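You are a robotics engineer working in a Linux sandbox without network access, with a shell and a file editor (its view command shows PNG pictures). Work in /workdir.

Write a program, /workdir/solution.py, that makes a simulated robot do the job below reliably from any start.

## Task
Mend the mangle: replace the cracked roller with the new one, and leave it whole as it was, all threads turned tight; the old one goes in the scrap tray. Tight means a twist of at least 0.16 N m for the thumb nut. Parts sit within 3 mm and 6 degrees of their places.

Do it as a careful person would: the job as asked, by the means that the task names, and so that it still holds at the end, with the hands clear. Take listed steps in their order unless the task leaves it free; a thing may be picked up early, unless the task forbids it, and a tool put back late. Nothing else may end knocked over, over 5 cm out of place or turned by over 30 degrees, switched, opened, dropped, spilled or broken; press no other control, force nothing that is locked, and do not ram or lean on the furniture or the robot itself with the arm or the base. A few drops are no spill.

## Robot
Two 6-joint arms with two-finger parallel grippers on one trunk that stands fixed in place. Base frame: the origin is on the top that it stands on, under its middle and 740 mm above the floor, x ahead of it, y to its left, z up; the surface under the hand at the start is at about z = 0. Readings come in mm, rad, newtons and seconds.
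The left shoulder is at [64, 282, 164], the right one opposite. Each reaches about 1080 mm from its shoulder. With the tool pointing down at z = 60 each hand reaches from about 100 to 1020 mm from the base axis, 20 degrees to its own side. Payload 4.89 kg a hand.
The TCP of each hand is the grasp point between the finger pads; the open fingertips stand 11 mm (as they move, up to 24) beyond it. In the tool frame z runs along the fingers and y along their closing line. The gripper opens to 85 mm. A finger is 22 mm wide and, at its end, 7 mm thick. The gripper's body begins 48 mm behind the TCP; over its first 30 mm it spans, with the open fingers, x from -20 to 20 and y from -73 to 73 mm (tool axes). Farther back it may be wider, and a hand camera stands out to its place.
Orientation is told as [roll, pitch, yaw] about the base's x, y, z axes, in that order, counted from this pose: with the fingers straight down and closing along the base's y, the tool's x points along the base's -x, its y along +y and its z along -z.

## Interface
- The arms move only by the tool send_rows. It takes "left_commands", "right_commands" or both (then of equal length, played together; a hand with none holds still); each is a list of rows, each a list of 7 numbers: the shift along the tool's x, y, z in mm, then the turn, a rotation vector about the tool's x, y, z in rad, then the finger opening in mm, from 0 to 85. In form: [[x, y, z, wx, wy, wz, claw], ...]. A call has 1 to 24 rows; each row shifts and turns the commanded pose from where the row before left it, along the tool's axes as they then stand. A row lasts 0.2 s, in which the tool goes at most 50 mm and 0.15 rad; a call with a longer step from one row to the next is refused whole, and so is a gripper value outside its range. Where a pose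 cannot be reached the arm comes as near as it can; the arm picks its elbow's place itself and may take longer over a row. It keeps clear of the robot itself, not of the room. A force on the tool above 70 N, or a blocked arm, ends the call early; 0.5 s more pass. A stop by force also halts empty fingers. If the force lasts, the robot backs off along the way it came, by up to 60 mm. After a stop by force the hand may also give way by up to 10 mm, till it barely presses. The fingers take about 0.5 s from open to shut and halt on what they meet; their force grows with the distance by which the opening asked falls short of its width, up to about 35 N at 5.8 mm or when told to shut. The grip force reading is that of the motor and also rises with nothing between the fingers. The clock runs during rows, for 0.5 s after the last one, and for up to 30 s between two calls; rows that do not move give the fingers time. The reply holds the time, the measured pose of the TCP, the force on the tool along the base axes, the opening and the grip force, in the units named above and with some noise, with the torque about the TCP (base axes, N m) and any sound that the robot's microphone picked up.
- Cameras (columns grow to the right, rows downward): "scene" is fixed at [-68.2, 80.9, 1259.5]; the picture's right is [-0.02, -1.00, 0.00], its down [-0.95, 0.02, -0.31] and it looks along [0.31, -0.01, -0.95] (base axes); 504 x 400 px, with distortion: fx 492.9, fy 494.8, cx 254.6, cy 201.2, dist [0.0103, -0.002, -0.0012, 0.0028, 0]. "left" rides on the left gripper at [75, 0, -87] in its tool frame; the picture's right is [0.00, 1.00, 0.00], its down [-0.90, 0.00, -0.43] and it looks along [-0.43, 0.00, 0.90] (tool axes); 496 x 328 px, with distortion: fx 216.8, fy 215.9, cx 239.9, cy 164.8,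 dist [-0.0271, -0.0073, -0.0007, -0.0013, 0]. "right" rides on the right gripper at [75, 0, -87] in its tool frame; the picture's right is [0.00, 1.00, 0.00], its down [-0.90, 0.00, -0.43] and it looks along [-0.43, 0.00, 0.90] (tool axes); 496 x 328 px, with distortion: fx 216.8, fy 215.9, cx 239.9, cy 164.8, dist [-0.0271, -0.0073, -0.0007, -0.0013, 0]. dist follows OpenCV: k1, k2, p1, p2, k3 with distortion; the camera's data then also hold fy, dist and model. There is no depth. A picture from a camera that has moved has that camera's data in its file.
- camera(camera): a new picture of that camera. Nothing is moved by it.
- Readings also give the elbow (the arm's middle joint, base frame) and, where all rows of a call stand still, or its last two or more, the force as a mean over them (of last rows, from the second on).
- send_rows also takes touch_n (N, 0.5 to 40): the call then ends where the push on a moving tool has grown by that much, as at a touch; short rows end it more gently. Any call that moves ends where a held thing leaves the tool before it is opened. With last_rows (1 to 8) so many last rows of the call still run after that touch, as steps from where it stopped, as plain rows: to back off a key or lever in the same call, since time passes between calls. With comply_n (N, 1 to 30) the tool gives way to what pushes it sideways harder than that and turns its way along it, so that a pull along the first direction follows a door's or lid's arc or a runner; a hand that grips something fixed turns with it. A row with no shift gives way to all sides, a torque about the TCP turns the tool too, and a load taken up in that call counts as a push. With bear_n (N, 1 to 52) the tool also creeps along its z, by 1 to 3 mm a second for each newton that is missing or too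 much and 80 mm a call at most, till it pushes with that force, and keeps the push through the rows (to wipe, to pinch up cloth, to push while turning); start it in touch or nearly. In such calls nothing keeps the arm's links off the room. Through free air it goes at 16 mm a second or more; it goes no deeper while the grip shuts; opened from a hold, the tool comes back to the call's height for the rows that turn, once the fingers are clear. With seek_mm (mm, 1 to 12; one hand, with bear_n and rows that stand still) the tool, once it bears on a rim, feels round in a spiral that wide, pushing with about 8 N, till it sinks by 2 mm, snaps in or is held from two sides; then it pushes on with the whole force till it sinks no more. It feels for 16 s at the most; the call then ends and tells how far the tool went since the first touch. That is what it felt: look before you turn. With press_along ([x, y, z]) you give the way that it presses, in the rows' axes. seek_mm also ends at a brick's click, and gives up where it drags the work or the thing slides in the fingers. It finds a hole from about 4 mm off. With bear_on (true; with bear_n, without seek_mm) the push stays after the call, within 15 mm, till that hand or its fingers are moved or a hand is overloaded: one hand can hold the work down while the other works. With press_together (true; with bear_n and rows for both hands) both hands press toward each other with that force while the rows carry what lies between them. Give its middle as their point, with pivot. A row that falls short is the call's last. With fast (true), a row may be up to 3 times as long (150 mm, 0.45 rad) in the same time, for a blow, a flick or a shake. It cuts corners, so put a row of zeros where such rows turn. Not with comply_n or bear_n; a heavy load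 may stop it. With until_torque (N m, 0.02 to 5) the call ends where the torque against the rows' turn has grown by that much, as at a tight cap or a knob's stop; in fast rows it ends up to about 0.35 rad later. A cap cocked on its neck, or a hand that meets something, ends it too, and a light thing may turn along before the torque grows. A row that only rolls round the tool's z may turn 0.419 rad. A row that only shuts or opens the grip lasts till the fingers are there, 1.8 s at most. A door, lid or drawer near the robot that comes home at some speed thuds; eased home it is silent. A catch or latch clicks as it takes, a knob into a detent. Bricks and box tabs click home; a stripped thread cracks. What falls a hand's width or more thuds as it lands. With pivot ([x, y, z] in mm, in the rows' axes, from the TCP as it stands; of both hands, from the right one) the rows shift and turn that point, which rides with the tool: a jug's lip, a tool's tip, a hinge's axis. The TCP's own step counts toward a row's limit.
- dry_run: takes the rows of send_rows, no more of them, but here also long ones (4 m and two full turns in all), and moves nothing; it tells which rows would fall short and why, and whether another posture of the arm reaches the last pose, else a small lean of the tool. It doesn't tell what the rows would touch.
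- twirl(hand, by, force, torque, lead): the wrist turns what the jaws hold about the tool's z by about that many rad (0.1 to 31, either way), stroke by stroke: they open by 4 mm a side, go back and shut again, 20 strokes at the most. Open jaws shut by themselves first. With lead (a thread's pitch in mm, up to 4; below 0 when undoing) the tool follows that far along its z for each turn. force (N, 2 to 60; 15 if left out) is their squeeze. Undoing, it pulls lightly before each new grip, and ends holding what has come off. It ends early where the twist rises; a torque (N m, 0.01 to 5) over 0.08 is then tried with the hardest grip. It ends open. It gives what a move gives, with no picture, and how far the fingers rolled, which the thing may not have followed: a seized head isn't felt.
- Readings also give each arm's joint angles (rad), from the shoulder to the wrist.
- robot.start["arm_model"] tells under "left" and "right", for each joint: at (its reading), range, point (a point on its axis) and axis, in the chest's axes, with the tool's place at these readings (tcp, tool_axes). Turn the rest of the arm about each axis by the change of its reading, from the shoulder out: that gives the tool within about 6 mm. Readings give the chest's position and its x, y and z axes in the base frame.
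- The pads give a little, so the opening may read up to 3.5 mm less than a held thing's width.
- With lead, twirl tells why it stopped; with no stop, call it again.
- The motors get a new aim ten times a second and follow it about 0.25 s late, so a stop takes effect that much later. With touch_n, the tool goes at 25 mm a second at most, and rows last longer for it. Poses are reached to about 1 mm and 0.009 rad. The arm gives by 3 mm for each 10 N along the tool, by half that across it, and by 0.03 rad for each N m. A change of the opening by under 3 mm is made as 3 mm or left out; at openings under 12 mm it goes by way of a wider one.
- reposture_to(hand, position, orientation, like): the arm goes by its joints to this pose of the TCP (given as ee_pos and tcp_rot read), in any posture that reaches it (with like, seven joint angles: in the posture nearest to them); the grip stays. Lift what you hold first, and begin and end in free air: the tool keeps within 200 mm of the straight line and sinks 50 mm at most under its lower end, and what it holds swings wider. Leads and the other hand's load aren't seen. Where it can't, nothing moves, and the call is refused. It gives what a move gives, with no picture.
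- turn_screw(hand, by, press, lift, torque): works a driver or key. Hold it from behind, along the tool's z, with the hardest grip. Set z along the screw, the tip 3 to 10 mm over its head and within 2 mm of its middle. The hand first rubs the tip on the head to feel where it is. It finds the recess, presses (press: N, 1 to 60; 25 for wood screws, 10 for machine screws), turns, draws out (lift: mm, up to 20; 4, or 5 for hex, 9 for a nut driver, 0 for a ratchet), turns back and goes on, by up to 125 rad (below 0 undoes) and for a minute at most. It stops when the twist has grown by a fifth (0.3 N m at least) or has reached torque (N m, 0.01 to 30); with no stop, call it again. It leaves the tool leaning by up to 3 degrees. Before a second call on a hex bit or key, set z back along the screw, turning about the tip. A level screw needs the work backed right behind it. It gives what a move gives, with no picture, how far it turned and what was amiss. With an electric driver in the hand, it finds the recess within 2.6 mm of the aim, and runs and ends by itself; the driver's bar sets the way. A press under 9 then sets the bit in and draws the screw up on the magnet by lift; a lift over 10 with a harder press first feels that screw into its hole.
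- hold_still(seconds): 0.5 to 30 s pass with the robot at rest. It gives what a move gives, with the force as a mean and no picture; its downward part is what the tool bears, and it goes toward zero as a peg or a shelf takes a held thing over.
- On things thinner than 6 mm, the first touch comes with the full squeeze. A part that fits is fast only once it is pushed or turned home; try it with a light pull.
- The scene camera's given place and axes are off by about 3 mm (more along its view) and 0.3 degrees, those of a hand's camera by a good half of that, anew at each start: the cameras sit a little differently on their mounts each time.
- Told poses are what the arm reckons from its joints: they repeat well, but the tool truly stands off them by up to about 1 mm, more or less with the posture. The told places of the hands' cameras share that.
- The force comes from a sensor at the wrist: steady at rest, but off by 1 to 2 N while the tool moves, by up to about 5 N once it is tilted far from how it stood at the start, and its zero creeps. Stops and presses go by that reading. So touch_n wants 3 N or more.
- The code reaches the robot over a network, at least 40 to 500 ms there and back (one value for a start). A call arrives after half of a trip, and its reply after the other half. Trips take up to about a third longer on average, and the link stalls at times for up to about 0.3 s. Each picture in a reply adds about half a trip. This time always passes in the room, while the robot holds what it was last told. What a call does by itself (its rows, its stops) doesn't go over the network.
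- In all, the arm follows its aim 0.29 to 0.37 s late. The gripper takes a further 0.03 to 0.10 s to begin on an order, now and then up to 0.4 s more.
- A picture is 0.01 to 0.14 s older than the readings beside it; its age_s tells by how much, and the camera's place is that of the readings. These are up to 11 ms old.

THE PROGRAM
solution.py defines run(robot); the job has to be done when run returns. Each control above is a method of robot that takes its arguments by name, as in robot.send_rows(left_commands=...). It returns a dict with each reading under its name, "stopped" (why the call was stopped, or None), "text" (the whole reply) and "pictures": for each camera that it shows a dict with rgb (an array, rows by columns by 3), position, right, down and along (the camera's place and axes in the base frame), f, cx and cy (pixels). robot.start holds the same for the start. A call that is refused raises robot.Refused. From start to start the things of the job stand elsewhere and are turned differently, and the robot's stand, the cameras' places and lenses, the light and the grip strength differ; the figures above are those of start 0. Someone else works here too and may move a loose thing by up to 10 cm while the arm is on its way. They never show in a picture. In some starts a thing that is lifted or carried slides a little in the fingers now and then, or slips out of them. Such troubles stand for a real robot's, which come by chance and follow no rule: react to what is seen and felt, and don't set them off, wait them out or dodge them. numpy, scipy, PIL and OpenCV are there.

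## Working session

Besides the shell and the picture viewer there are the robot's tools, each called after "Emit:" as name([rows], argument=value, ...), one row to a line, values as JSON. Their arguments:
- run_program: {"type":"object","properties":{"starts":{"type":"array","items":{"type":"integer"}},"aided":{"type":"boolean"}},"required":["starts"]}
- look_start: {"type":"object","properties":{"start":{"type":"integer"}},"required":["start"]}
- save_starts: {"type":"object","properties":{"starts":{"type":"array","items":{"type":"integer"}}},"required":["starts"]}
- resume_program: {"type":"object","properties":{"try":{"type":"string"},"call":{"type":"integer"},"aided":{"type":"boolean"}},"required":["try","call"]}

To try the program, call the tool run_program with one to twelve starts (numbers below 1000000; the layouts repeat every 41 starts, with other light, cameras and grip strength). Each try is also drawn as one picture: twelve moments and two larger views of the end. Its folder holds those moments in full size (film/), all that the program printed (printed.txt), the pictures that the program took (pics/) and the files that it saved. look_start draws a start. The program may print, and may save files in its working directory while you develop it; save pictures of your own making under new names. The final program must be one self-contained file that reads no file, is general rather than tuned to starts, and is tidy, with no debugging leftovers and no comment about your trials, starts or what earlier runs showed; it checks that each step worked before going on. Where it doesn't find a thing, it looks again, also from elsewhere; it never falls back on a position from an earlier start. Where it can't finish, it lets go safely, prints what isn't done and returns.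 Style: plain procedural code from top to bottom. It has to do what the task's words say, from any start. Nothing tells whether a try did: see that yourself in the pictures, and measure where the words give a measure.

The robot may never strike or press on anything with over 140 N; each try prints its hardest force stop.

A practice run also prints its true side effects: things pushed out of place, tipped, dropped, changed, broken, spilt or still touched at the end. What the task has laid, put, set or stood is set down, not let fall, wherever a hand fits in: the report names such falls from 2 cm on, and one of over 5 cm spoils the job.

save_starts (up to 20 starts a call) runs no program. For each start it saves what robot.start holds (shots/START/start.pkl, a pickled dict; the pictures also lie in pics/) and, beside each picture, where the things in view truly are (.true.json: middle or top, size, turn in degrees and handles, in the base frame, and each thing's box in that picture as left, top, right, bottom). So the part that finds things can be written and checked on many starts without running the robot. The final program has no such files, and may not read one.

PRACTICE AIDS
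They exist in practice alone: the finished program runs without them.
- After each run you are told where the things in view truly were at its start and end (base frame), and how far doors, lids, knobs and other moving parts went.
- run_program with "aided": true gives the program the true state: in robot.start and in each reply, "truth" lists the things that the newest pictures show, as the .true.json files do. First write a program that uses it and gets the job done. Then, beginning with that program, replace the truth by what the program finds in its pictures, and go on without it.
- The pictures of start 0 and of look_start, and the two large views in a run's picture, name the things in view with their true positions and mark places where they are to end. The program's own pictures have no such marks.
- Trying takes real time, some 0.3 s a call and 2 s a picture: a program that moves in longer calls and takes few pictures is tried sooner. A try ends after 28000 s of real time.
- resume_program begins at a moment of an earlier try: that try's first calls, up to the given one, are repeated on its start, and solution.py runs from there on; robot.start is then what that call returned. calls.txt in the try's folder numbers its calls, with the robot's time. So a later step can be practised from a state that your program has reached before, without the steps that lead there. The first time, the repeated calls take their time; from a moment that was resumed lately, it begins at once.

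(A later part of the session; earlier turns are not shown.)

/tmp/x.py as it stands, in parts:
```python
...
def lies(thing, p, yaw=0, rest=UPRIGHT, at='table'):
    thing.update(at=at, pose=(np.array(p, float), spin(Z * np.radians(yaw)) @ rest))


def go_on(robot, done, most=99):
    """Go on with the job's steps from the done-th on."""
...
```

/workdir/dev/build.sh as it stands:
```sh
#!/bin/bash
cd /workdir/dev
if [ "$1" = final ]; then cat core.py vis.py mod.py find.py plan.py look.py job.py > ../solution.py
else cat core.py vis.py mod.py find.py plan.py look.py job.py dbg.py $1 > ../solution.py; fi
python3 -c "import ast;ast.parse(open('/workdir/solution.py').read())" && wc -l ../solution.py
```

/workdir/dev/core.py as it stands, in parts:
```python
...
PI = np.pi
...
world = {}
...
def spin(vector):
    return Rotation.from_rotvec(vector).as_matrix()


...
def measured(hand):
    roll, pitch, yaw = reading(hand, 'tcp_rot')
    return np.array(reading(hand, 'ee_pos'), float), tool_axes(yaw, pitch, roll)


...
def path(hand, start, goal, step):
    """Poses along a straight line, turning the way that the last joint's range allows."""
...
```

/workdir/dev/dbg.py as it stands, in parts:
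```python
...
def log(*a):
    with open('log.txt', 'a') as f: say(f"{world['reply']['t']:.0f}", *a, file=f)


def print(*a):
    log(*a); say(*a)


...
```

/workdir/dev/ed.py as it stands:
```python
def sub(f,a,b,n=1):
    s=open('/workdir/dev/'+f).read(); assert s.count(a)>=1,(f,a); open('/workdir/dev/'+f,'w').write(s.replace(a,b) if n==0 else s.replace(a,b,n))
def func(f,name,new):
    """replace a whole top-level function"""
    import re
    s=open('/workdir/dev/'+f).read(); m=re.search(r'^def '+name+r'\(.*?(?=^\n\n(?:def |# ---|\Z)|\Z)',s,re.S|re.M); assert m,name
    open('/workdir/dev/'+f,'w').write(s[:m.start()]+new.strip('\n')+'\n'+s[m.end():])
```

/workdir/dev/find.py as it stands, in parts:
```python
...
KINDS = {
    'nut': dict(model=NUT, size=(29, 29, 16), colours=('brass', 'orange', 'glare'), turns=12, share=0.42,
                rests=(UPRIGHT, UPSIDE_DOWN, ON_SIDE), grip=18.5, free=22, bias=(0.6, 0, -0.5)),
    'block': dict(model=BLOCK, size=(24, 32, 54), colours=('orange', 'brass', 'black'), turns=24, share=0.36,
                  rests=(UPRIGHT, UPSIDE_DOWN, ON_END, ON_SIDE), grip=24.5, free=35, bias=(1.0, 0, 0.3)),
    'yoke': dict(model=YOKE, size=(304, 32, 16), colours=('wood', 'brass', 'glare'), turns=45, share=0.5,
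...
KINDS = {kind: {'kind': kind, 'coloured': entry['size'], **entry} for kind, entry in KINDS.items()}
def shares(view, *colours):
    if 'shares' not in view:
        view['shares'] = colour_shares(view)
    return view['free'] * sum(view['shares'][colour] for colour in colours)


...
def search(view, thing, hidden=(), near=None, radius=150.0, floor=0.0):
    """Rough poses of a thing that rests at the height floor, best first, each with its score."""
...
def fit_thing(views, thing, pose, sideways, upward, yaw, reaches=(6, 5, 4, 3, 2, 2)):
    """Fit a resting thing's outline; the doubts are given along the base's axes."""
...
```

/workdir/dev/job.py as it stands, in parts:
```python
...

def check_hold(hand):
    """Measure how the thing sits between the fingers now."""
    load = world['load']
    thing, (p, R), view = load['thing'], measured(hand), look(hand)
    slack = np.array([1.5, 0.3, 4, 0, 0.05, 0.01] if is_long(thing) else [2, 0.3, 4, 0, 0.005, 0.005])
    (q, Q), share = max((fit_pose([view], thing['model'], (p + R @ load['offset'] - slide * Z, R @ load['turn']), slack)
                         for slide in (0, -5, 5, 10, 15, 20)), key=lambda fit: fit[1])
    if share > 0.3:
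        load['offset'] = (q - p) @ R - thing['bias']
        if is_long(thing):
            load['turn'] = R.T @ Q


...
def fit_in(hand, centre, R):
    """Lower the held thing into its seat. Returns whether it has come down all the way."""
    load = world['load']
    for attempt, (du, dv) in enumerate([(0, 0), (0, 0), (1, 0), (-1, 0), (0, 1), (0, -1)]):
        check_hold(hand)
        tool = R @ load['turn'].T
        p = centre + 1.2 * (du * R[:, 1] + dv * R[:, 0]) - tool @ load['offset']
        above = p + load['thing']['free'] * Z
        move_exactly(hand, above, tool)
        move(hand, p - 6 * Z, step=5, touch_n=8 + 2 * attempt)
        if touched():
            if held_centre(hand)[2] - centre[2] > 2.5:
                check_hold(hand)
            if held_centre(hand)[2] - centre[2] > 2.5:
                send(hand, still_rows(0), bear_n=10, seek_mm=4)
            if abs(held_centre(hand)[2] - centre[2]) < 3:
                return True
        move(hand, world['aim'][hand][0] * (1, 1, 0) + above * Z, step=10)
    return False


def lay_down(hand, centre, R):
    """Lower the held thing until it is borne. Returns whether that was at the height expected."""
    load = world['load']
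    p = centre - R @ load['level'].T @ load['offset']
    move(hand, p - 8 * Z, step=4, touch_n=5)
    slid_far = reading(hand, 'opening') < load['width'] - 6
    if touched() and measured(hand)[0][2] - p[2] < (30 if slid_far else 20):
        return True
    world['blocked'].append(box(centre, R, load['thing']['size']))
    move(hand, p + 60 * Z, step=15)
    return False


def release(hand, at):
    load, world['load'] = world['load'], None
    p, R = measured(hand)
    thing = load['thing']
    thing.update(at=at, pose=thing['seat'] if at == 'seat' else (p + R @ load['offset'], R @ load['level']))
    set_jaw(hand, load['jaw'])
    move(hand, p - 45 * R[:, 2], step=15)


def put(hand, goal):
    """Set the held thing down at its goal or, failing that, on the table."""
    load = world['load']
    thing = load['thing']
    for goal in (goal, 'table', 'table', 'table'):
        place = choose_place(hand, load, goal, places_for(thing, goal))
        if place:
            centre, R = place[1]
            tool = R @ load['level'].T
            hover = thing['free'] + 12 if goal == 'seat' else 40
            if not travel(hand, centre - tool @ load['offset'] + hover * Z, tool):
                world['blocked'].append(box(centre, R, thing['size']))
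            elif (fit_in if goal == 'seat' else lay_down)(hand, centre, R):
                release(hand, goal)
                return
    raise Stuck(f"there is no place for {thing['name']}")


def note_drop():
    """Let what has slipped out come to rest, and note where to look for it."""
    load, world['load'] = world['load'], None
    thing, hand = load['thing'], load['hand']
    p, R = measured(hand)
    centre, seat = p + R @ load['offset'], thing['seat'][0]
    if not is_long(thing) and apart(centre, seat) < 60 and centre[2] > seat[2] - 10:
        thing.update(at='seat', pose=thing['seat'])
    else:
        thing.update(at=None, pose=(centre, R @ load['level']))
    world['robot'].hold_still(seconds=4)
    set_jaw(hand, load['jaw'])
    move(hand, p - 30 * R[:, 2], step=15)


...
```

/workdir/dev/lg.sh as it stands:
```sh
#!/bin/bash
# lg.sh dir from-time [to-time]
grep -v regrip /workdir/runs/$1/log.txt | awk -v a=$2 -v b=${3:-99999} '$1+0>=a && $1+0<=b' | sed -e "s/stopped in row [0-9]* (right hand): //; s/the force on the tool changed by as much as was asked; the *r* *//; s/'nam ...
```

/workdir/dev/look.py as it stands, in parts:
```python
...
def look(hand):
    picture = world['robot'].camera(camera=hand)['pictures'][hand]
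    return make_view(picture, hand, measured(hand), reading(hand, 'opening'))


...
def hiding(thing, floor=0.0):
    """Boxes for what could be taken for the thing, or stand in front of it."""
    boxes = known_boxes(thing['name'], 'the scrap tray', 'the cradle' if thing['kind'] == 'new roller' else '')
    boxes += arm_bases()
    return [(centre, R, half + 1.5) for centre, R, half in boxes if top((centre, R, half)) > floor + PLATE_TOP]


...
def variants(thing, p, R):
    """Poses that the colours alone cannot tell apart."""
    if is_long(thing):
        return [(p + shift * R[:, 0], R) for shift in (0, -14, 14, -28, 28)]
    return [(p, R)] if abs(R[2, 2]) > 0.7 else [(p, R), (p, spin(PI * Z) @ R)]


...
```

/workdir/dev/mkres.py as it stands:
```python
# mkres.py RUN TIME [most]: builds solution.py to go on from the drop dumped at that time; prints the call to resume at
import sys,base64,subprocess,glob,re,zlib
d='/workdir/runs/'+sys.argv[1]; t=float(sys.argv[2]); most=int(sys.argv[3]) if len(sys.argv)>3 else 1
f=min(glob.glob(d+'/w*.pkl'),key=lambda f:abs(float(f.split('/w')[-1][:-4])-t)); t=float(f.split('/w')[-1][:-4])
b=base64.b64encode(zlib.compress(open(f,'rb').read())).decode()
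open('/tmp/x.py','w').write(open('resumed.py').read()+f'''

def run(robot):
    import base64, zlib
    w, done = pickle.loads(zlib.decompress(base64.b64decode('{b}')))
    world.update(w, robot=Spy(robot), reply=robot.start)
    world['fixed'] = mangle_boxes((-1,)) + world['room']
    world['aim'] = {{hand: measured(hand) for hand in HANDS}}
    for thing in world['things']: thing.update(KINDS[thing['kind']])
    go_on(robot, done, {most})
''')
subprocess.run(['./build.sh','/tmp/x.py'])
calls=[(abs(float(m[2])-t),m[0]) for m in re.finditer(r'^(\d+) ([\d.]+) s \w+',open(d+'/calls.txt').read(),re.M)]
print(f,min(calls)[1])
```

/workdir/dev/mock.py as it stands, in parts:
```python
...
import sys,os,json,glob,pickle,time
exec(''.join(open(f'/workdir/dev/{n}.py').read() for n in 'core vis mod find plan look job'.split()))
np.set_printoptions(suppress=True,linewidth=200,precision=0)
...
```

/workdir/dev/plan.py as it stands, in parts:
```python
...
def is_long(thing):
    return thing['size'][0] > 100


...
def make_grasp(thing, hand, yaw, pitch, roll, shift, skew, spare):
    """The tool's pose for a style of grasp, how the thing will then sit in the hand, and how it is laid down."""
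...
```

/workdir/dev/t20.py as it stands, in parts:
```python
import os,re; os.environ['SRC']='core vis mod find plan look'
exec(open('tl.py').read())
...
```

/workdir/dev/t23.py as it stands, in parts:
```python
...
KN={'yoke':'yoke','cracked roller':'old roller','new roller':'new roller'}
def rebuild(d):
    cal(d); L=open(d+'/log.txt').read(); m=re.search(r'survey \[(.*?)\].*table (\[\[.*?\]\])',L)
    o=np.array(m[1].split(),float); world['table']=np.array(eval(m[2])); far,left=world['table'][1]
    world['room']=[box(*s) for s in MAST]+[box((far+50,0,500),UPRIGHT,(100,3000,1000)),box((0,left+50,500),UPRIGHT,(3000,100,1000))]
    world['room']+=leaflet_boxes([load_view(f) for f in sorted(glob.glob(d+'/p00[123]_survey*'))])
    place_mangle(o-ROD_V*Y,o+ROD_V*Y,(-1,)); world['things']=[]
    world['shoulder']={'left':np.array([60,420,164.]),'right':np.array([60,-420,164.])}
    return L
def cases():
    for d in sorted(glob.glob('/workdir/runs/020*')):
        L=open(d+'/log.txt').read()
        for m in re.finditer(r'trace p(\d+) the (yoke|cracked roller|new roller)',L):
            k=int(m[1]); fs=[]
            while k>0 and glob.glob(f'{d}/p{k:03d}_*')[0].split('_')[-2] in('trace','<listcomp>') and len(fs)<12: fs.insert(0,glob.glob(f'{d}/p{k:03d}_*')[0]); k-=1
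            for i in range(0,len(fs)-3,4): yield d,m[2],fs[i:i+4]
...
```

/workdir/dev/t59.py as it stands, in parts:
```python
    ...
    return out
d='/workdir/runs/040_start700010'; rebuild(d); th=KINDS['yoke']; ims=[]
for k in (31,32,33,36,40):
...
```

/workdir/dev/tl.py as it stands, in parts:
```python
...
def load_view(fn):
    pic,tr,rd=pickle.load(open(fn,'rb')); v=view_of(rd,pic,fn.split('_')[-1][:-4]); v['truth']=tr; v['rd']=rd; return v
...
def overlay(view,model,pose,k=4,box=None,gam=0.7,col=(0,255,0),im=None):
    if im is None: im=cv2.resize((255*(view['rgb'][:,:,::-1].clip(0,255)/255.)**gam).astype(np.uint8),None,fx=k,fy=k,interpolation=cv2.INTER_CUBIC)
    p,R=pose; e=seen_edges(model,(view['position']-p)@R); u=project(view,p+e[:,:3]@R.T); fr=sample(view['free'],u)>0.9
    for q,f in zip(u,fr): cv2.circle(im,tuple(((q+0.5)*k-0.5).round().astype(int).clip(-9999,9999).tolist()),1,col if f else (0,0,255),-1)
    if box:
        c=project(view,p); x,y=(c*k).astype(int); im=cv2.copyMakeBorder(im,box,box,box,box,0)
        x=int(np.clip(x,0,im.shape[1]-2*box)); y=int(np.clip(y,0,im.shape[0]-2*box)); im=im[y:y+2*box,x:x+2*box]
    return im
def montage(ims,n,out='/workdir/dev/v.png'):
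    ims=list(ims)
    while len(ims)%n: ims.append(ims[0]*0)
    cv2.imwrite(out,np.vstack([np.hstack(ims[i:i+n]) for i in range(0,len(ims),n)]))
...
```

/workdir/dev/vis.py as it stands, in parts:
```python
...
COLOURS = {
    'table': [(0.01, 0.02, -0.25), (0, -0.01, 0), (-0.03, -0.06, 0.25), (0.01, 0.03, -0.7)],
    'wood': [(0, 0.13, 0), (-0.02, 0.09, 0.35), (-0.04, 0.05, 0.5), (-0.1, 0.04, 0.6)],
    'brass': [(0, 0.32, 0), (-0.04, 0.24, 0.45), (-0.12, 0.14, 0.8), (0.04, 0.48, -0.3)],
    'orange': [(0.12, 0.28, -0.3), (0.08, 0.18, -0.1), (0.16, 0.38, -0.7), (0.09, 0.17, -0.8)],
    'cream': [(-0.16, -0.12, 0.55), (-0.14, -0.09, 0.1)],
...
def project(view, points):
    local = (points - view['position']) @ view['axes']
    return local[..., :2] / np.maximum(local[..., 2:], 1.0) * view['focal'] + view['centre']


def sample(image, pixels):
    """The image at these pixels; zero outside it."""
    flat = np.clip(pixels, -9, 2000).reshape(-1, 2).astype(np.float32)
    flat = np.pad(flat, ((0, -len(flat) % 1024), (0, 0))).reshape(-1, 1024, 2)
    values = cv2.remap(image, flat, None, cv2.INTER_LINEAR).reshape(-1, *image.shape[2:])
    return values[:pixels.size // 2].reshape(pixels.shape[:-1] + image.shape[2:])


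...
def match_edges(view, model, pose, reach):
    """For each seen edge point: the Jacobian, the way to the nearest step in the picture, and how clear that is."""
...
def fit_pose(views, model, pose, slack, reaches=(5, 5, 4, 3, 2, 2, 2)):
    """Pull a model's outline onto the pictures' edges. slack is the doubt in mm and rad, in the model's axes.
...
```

View /workdir/dev/v.png

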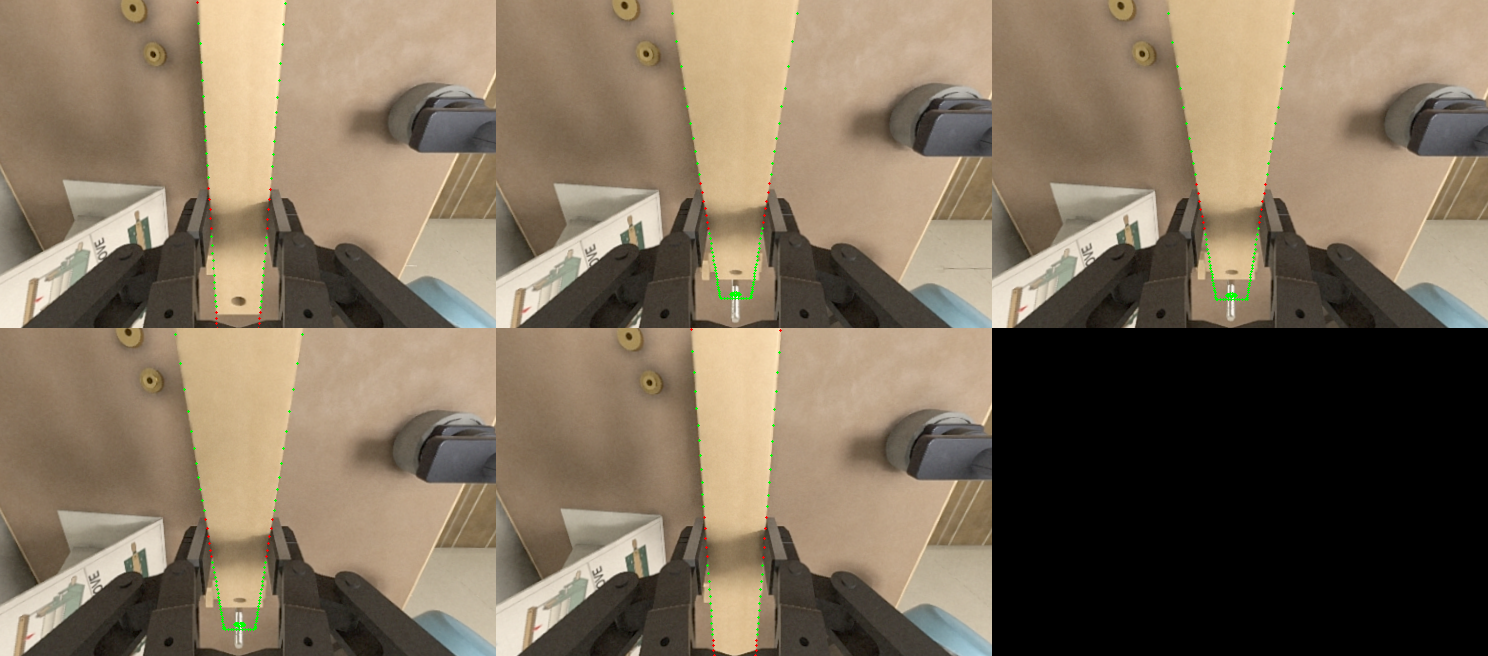

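```bash
cd /workdir/dev; export OMP_NUM_THREADS=1; cat > t60.py <<'E'
exec(open('t23.py').read().split("if __name__=='__main__':\n  last")[0])
ims=[]
for d in sorted(glob.glob('/workdir/runs/040_*')+glob.glob('/workdir/runs/029_*')+glob.glob('/workdir/runs/02[345]_*')):
    if not os.path.exists(d+'/log.txt') or 'survey' not in open(d+'/log.txt').read(): continue
    try: L=rebuild(d)
    except Exception as e: continue
    name=None
    for l in L.split('\n'):
        m=re.search(r'plan the (.*?) (seat|table|tray) ',l)
        if m: name=m[1]
        m=re.search(r'take p(\d+) True \[(.*?)\] yaw (\S+) z \[(.*?)\]',l)
        if m and name in KN:
            th=KINDS[KN[name]]; v=load_view(glob.glob(f'{d}/p{int(m[1]):03d}_*')[0]); z=np.array(m[4].split(),float)
            if z[2]<0.99: continue
            pose=(np.array(m[2].split(),float),spin(Z*np.radians(float(m[3])))); e=th['model']['edges']
            ends=dict(th['model'],edges=e[np.abs(e[:,3])<0.5],drums=())
            n=len(match_edges(v,ends,pose,2)[1]); out=[]
            for sh in (0,-50,50,-80,80):
                ps=(pose[0]+sh*pose[1][:,0],pose[1]); out.append((round(float(fit_pose([v],ends,ps,np.array([2,.5,.5,0,0,0]),(3,2))[1]),2),round(float(fit_thing([v],th,ps,3,3,0.1,(5,4,3,2,2))[1]),2)))
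            print(d[-16:],m[1],name[:6],n,out)
            if name=='yoke' and len(ims)<6 and '040' in d and d[-2:] in('00','01','10','11','05'): ims.append(overlay(v,th['model'],pose,k=1))
montage(ims,3)
E
python3 t60.py 2>&1 | cut -c1-130 | awk 'NR<=400' > a.txt; grep -c . a.txt; grep yoke a.txt | tail -28; grep -v yoke a.txt | tail -22
```

```text
119
uns/025_start206 26 yoke 7 [(0.0, 0.88), (0.09, 0.61), (0.09, 0.64), (0.1, 0.58), (0.05, 0.51)]
uns/025_start212 22 yoke 4 [(0.0, 0.92), (0.1, 0.62), (0.1, 0.64), (0.1, 0.59), (0.06, 0.51)]
uns/025_start213 23 yoke 4 [(0.0, 0.9), (0.09, 0.6), (0.09, 0.63), (0.09, 0.57), (0.02, 0.49)]
uns/025_start214 24 yoke 20 [(0.79, 0.85), (0.09, 0.6), (0.0, 0.68), (0.09, 0.56), (0.0, 0.48)]
uns/025_start215 22 yoke 20 [(0.8, 0.85), (0.09, 0.59), (0.09, 0.61), (0.09, 0.57), (0.03, 0.49)]
uns/025_start216 22 yoke 4 [(0.0, 0.92), (0.09, 0.62), (0.09, 0.64), (0.1, 0.59), (0.05, 0.51)]
uns/025_start217 22 yoke 7 [(0.0, 0.83), (0.09, 0.59), (0.0, 0.67), (0.09, 0.55), (0.02, 0.47)]
uns/025_start218 24 yoke 4 [(0.0, 0.89), (0.09, 0.6), (0.09, 0.62), (0.09, 0.57), (0.04, 0.49)]
uns/025_start219 22 yoke 4 [(0.0, 0.9), (0.1, 0.61), (0.1, 0.63), (0.1, 0.58), (0.05, 0.5)]
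uns/025_start220 29 yoke 4 [(0.0, 0.89), (0.09, 0.6), (0.09, 0.63), (0.1, 0.57), (0.01, 0.49)]
uns/025_start221 22 yoke 20 [(0.75, 0.84), (0.08, 0.59), (0.0, 0.61), (0.09, 0.56), (0.0, 0.48)]
/029_start500003 30 yoke 7 [(0.0, 0.9), (0.1, 0.61), (0.09, 0.64), (0.09, 0.58), (0.04, 0.51)]
/029_start500005 22 yoke 7 [(0.0, 0.89), (0.09, 0.61), (0.09, 0.63), (0.09, 0.59), (0.0, 0.49)]
/029_start500010 31 yoke 4 [(0.0, 0.91), (0.09, 0.61), (0.0, 0.63), (0.09, 0.57), (0.0, 0.49)]
/040_start700000 23 yoke 4 [(0.0, 0.9), (0.09, 0.61), (0.1, 0.63), (0.09, 0.58), (0.05, 0.5)]
/040_start700001 35 yoke 7 [(0.0, 0.88), (0.09, 0.61), (0.0, 0.64), (0.09, 0.58), (0.01, 0.49)]
/040_start700002 49 yoke 6 [(0.0, 0.87), (0.09, 0.6), (0.09, 0.62), (0.09, 0.57), (0.05, 0.49)]
/040_start700003 25 yoke 4 [(0.0, 0.9), (0.09, 0.61), (0.09, 0.63), (0.09, 0.57), (0.02, 0.49)]
/040_start700003 44 yoke 4 [(0.0, 0.89), (0.09, 0.6), (0.1, 0.63), (0.1, 0.56), (0.03, 0.49)]
/040_start700004 30 yoke 20 [(0.83, 0.89), (0.1, 0.61), (0.1, 0.64), (0.09, 0.59), (0.04, 0.51)]
/040_start700005 23 yoke 20 [(0.81, 0.87), (0.1, 0.61), (0.0, 0.63), (0.1, 0.57), (0.02, 0.49)]
/040_start700006 22 yoke 0 [(0.0, 0.91), (0.1, 0.61), (0.09, 0.64), (0.1, 0.58), (0.04, 0.5)]
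/040_start700007 24 yoke 7 [(0.0, 0.86), (0.09, 0.59), (0.09, 0.62), (0.09, 0.56), (0.01, 0.48)]
/040_start700008 24 yoke 7 [(0.0, 0.91), (0.09, 0.62), (0.1, 0.65), (0.09, 0.59), (0.06, 0.52)]
/040_start700009 22 yoke 4 [(0.0, 0.91), (0.09, 0.61), (0.09, 0.64), (0.09, 0.58), (0.04, 0.5)]
/040_start700010 30 yoke 20 [(0.82, 0.88), (0.1, 0.61), (0.1, 0.64), (0.1, 0.58), (0.07, 0.51)]
/040_start700010 39 yoke 20 [(0.77, 0.86), (0.1, 0.61), (0.09, 0.63), (0.1, 0.58), (0.05, 0.5)]
/040_start700011 22 yoke 7 [(0.0, 0.88), (0.1, 0.6), (0.1, 0.63), (0.1, 0.57), (0.02, 0.49)]
uns/025_start217 13 new ro 69 [(0.36, 0.57), (0.06, 0.28), (0.14, 0.42), (0.1, 0.26), (0.13, 0.36)]
uns/025_start218 13 new ro 73 [(0.45, 0.57), (0.1, 0.42), (0.07, 0.32), (0.15, 0.4), (0.08, 0.28)]
uns/025_start219 13 new ro 71 [(0.48, 0.6), (0.14, 0.43), (0.08, 0.28), (0.14, 0.38), (0.1, 0.25)]
uns/025_start220 20 new ro 95 [(0.37, 0.58), (0.15, 0.48), (0.09, 0.39), (0.16, 0.42), (0.1, 0.34)]
uns/025_start221 13 new ro 100 [(0.31, 0.52), (0.08, 0.35), (0.13, 0.5), (0.08, 0.31), (0.11, 0.43)]
/029_start500000 18 new ro 70 [(0.62, 0.76), (0.1, 0.38), (0.13, 0.53), (0.1, 0.34), (0.13, 0.47)]
/029_start500003 14 new ro 71 [(0.55, 0.71), (0.09, 0.36), (0.17, 0.51), (0.1, 0.32), (0.16, 0.43)]
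/029_start500005 13 new ro 69 [(0.36, 0.5), (0.1, 0.34), (0.04, 0.2), (0.05, 0.19), (0.04, 0.13)]
/029_start500010 13 new ro 51 [(0.55, 0.71), (0.07, 0.33), (0.15, 0.54), (0.09, 0.27), (0.14, 0.47)]
/029_start500010 22 new ro 71 [(0.5, 0.65), (0.08, 0.34), (0.16, 0.47), (0.1, 0.3), (0.15, 0.4)]
/040_start700000 14 new ro 70 [(0.57, 0.71), (0.13, 0.53), (0.08, 0.39), (0.14, 0.46), (0.09, 0.34)]
/040_start700001 22 new ro 71 [(0.48, 0.63), (0.07, 0.34), (0.15, 0.47), (0.09, 0.31), (0.14, 0.4)]
/040_start700002 19 new ro 70 [(0.38, 0.61), (0.08, 0.34), (0.12, 0.5), (0.09, 0.3), (0.12, 0.43)]
/040_start700003 13 new ro 71 [(0.41, 0.51), (0.12, 0.34), (0.04, 0.2), (0.05, 0.27), (0.04, 0.18)]
/040_start700004 21 new ro 53 [(0.47, 0.63), (0.12, 0.5), (0.05, 0.28), (0.11, 0.43), (0.07, 0.24)]
/040_start700005 14 new ro 69 [(0.5, 0.62), (0.05, 0.29), (0.13, 0.46), (0.1, 0.28), (0.13, 0.39)]
/040_start700006 13 new ro 72 [(0.5, 0.62), (0.11, 0.45), (0.07, 0.35), (0.15, 0.44), (0.08, 0.31)]
/040_start700007 14 new ro 69 [(0.46, 0.57), (0.13, 0.42), (0.06, 0.27), (0.12, 0.36), (0.09, 0.24)]
/040_start700008 14 new ro 103 [(0.43, 0.61), (0.14, 0.49), (0.09, 0.39), (0.15, 0.43), (0.11, 0.34)]
/040_start700009 13 new ro 97 [(0.33, 0.56), (0.09, 0.39), (0.16, 0.51), (0.09, 0.33), (0.15, 0.43)]
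/040_start700010 20 new ro 104 [(0.42, 0.58), (0.1, 0.36), (0.15, 0.47), (0.12, 0.32), (0.19, 0.43)]
/040_start700011 13 new ro 54 [(0.43, 0.55), (0.07, 0.26), (0.13, 0.46), (0.08, 0.21), (0.12, 0.43)]
```

View /workdir/dev/v.png

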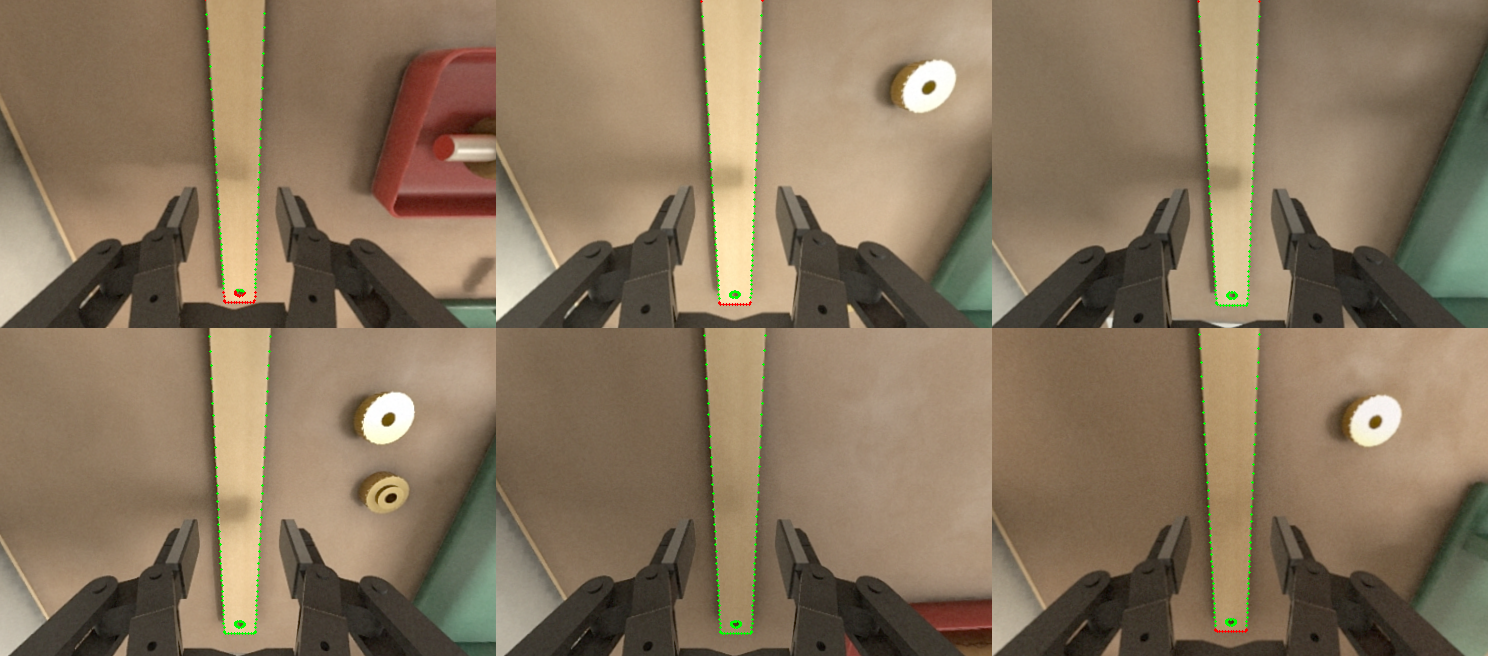

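```bash
cd /workdir/dev; export OMP_NUM_THREADS=1; cat > /tmp/e.py <<'E'
exec(open('/workdir/dev/ed.py').read())
func('job.py','check_hold','''
def fit_held(view, slides, shifts=(0,), tilts=(0,)):
    """The held thing's best fit, given that it may have slid down, shifted lengthwise and tilted by these amounts."""
    load = world['load']
    thing, (p, R) = load['thing'], measured(load['hand'])
    centre, axes = p + R @ load['offset'], R @ load['turn']
    slack = np.array([1.5, 0.3, 4, 0, 0.05, 0.01] if is_long(thing) else [2, 0.3, 4, 0, 0.005, 0.005])
    starts = [(centre - slide * Z + shift * turned[:, 0], turned)
              for turned in [axes @ spin(tilt * Y) for tilt in tilts] for slide in slides for shift in shifts]
    return max((fit_pose([view], thing['model'], start, slack) for start in starts), key=lambda fit: fit[1])


def check_hold(hand):
    """Measure how the thing sits between the fingers now."""
    load = world['load']
    thing, (p, R), view = load['thing'], measured(hand), look(hand)
    (q, Q), share = fit_held(view, (0, -5, 5, 10, 15, 20))
    if share < 0.3 and is_long(thing):
        (q, Q), share = fit_held(view, (0, 10), range(-96, 97, 12), (0, -0.15, 0.15, -0.3, 0.3))
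    if share > 0.3:
        load['offset'] = (q - p) @ R - thing['bias']
        if is_long(thing):
            load['turn'] = R.T @ Q
''')
sub('job.py','''        check_hold(hand)
        tool = R @ load['turn'].T
''','''        check_hold(hand)
        if load['turn'][:, 0] @ load['level'][:, 0] < np.cos(0.15):
            break
        tool = R @ load['turn'].T
''')
sub('job.py',"p = centre - R @ load['level'].T @ load['offset']","p = centre - R @ load['turn'].T @ load['offset']")
sub('job.py',"(p + R @ load['offset'], R @ load['level']))","(p + R @ load['offset'], R @ load['turn']))")
sub('job.py',"tool = R @ load['level'].T","tool = R @ load['turn'].T")
sub('job.py',"pose=(centre, R @ load['level']))","pose=(centre, R @ load['turn']))")
E
python3 /tmp/e.py; grep -n "'level'\|level=" *.py | grep -v "^t[0-9]" | cut -c1-150
cat > t61.py <<'E'
exec(open('t23.py').read().split("if __name__=='__main__':\n  last")[0].replace("core vis mod find plan look","core vis mod find plan look job")); exec(open('job.py').read())
d='/workdir/runs/040_start700010'; rebuild(d); th=KINDS['yoke']; ims=[]
for k in (31,32,36):
    v=load_view(glob.glob(f'{d}/p{k:03d}_*')[0]); look=lambda h:v; t0=time.time()
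    world['load']=l=dict(thing=th,hand='right',offset=np.array([0,0,17.7]),turn=np.diag([-1.,1,-1]),level=np.diag([-1.,1,-1]))
    check_hold('right'); print(k,l['offset'],np.degrees(Rotation.from_matrix(l['level'].T@l['turn']).as_rotvec()),time.time()-t0)
    p,R=v['tool']; ims.append(overlay(v,th['model'],(p+R@(l['offset']+th['bias']),R@l['turn']),k=1))
th=dict(KINDS['block'],name='b')
for d,k,near in (('001',8,(481,-48,10)),('002',30,(441,-34,10)),('002',31,(441,-34,10))):
    d='/workdir/runs/040_start700'+d; rebuild(d); v=load_view(glob.glob(f'{d}/p{k:03d}_*')[0]); near=np.array(near,float)
    r=search(v,th,hiding(th),near,150)[:4]
    for s,ro in r:
        for po in variants(th,*ro): f=fit_thing([v],th,po,6,0,0.3); print(k,round(s,2),ro[0],f[0][0],round(f[1],2))
    u=project(v,near); print({c:round(float(sample(shares(v,c),u)),2) for c in COLOURS})
    ims.append((255*(v['rgb'][:,:,::-1].clip(0,255)/255.)**0.7).astype(np.uint8))
montage(ims,3)
E
python3 t61.py
```

```text
dbg.py:69:    log(f"  hold p{DBG['n']}", l['thing']['kind'], l['offset'], 'tilt', np.degrees(Rotation.from_matrix(l['level'].T @ l['turn']).as_rotvec(
e1.py:209:                offset=offset, turn=turn, level=turn, laid=laid)
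e1.py:234:        thing.update(at=None, pose=(centre, R @ load['level']))
job.py:89:        if load['turn'][:, 0] @ load['level'][:, 0] < np.cos(0.15):
plan.py:184:        R = tool @ load['level']
plan.py:252:                offset=offset, turn=turn, level=turn, laid=laid)
31 [-0.    0.04 17.73] [ 0.   -0.16 -0.56] 0.03285408020019531
32 [57.68  0.03 -1.55] [ 0.01 17.51  0.05] 0.9968092441558838
36 [57.64  0.02 -1.6 ] [ 0.   17.59  0.02] 1.0664942264556885
8 0.71 [449.47  61.31  27.  ] [448.32  61.64  27.  ] 0.14
8 0.71 [449.47  61.31  27.  ] [450.83  59.17  27.  ] 0.12
8 0.71 [449.02  65.06  27.  ] [448.84  62.22  27.  ] 0.13
8 0.71 [449.02  65.06  27.  ] [446.92  62.67  27.  ] 0.13
{'table': 0.01, 'wood': 0.87, 'brass': 0.0, 'orange': 0.12, 'cream': 0.0, 'glare': 0.0, 'grey': 0.0, 'black': 0.0, 'green': 0.0, 'red': 0.0}
30 0.76 [445.75  48.15  27.  ] [445.16  47.71  27.  ] 0.13
30 0.76 [445.75  48.15  27.  ] [446.01  47.52  27.  ] 0.14
30 0.69 [ 419.9 -144.7   27. ] [ 419.91 -145.01   27.  ] 0.13
30 0.69 [ 419.9 -144.7   27. ] [ 418.63 -146.29   27.  ] 0.13
{'table': 0.01, 'wood': 0.98, 'brass': 0.0, 'orange': 0.01, 'cream': 0.0, 'glare': 0.0, 'grey': 0.0, 'black': 0.0, 'green': 0.0, 'red': 0.0}
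31 0.67 [ 416.73 -144.     27.  ] [ 416.33 -144.31   27.  ] 0.1
31 0.67 [ 416.73 -144.     27.  ] [ 418.31 -139.89   27.  ] 0.09
31 0.67 [ 421.41 -134.01   27.  ] [ 420.41 -135.95   27.  ] 0.09
31 0.67 [ 421.41 -134.01   27.  ] [ 425.01 -135.13   27.  ] 0.1
{'table': 0.01, 'wood': 0.87, 'brass': 0.0, 'orange': 0.12, 'cream': 0.0, 'glare': 0.0, 'grey': 0.0, 'black': 0.0, 'green': 0.0, 'red': 0.0}
```

View /workdir/dev/v.png

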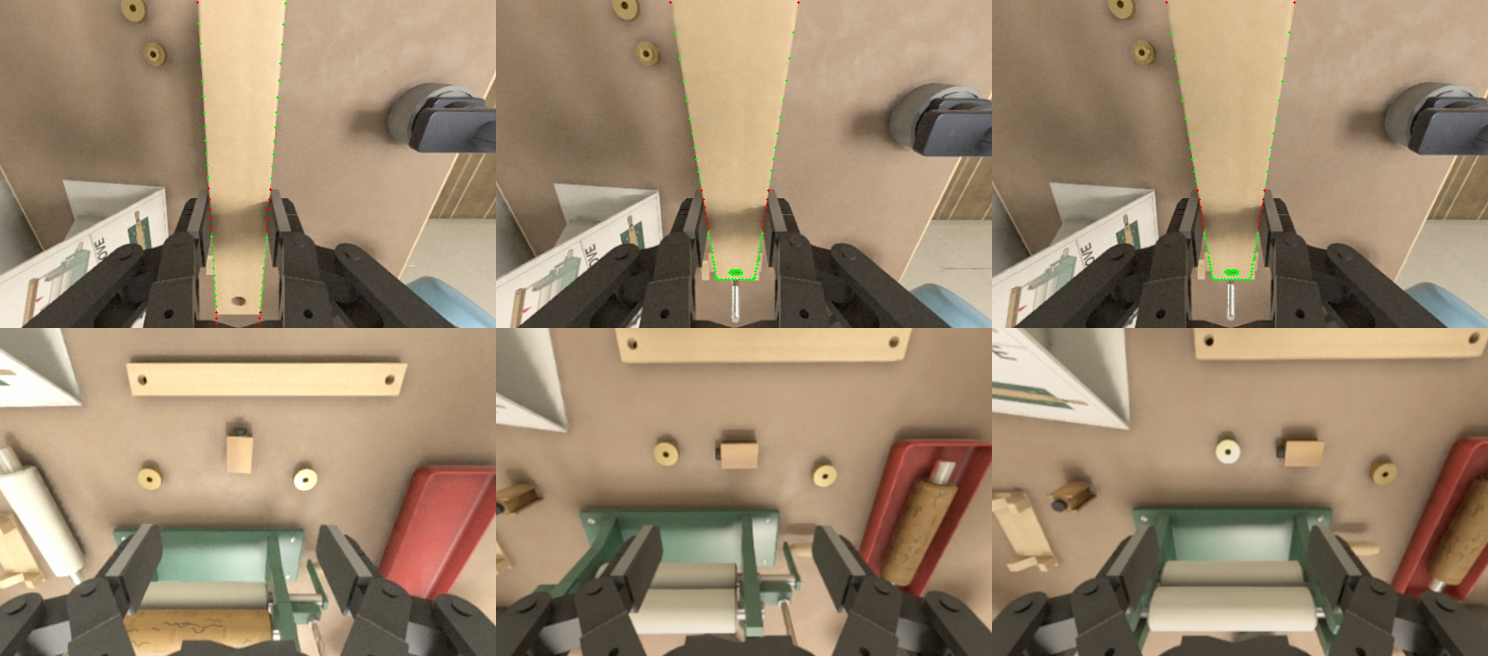

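```bash
cd /workdir/dev; export OMP_NUM_THREADS=1; W=150 ./lg.sh 040_start700010 280 626 | grep -E "lay_down|sight.*nut|plan yoke" | tail -9; python3 mkres.py 040_start700010 285; python3 - <<'E'
s=open('/tmp/x.py').read()
s=s.replace("    go_on(robot, done, 1)\n","""    t = {thing['name']: thing for thing in world['things']}
    lies(t['the right nut'], (439, -140, 8)); lies(t['the left nut'], (440, -85, 8)); lies(t['the yoke'], (530.3, -80.2, 8), 89.9)
    lies(t['the cracked roller'], (316, -349, 25), at='tray'); t['the new roller'].update(at='seat', pose=t['the new roller']['seat'])
    world['jaw'] = {'left': 85, 'right': 0}; world['busy'] = 'right'
    g = make_grasp(t['the yoke'], 'right', PI / 2, 0, 0, 0, 0, 16); t['the yoke']['at'] = None; world['load'] = dict(g, goal='seat')
    put('right', 'seat'); log('put ended', t['the yoke']['at'], t['the yoke']['pose'][0])
    if t['the yoke']['at'] != 'seat': go_on(robot, 11, 1)
""")
open('/tmp/x.py','w').write(s)
E
./build.sh /tmp/x.py
```

```text
310 sight p10 x2 left nut [421.5 -86. 8. ] -> [421.6 -86. 8. ] yaw 0.0 z [ 0. -0. -1.] | no truth 0.8s
316 sight p11 x3 left nut [421.6 -86. 8. ] -> [421.7 -86. 8. ] yaw -0.0 z [-0. -0. -1.] | no truth 1.4s
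322 sight p12 x1 right nut [ 439.3 -140.4 10. ] -> [ 439.4 -140.1 8. ] yaw 0.0 z [0. 0. 1.] | no truth 0.4s
322 plan yoke table right [298.5 -0.1 218.8] [ 0. 0. 90.] jaw 48 off [ 0. 0. 17.8] way [[0, 0, 48]] 0.1s
347 lay_down True [530. -80.3 8. ] [ 0.5 0.3 -0.1]
385 lay_down True [440. 9.7 27. ] [-0.7 -0.2 0.3]
414 lay_down True [650. 39.7 27. ] [-0.3 0.1 -0.1]
450 lay_down True [ 316.3 -345. 25. ] [-0.2 -0.2 0. ]
610 plan yoke seat right [530.5 -80.8 25.8] [ 0. 0. 89.8] jaw 48 off [ 0. 0. 17.8] way [[0, 0, 45]] 0.0s
1788 ../solution.py
/workdir/runs/040_start700010/w289.pkl 144 289.2 s send_rows
1794 ../solution.py
```

Emit:
resume_program(try="040_start700010", call=343, aided=true)

```text
start 700010: the program crashed; ended at 640 s after 10 calls; force stops 0; side effects: wr yoke is still touched; picture: runs/041_start700010/film.png
truly, at the start (base frame, mm): new roller middle [277.0, 201.0, 21.0], turned 169.0 degrees; bearing block middle [298.0, 100.0, 166.0], turned -90.0 degrees; bearing block middle [298.0, -100.0, 166.0], turned -90.0 degrees; yoke bar middle [297.0, 0.0, 201.0], turned -90.0 degrees; thumb nut middle [298.0, 137.0, 217.0], turned -90.0 degrees; thumb nut middle [298.0, -137.0, 217.0], turned -90.0 degrees; cracked roller middle [299.0, 0.0, 130.0], turned -90.0 degrees; scrap top [318.0, -345.0, 4.0], turned -90.0 degrees; mangle leaflet middle [553.0, 345.0, 133.0], turned -94.0 degrees; cranked lower roller middle [298.0, -19.0, 84.0], turned to 0.0 degrees (shut 0.0, open 360.0)
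truly, at the end (base frame, mm): 
truly, parts that move: cranked lower roller turns from 0 (shut) to 360 (open) degrees: 0 at the start, 0 to 0 on the way, 0 at the end
Traceback (most recent call last):
  File "solution.py", line 1793, in run
    put('right', 'seat'); log('put ended', t['the yoke']['at'], t['the yoke']['pose'][0])
    ~~~^^^^^^^^^^^^^^^^^
  File "solution.py", line 1427, in put
    raise Stuck(f"there is no place for {thing['name']}")
<run_path>.Stuck: there is no place for the yoke
```

```bash
cd /workdir/dev; W=200 ./lg.sh 041_start700010 0; ./build.sh final
```

```text
631 hold p1 yoke [-0. 0. 17.7] tilt [ 0. -0.2 -0.5] err None
640 hold p2 yoke [57.8 0.1 -0.8] tilt [ 0.1 16.9 0.1] err None
640 fit_in False [ 0.3 -58.2 65.3]
1621 ../solution.py
```

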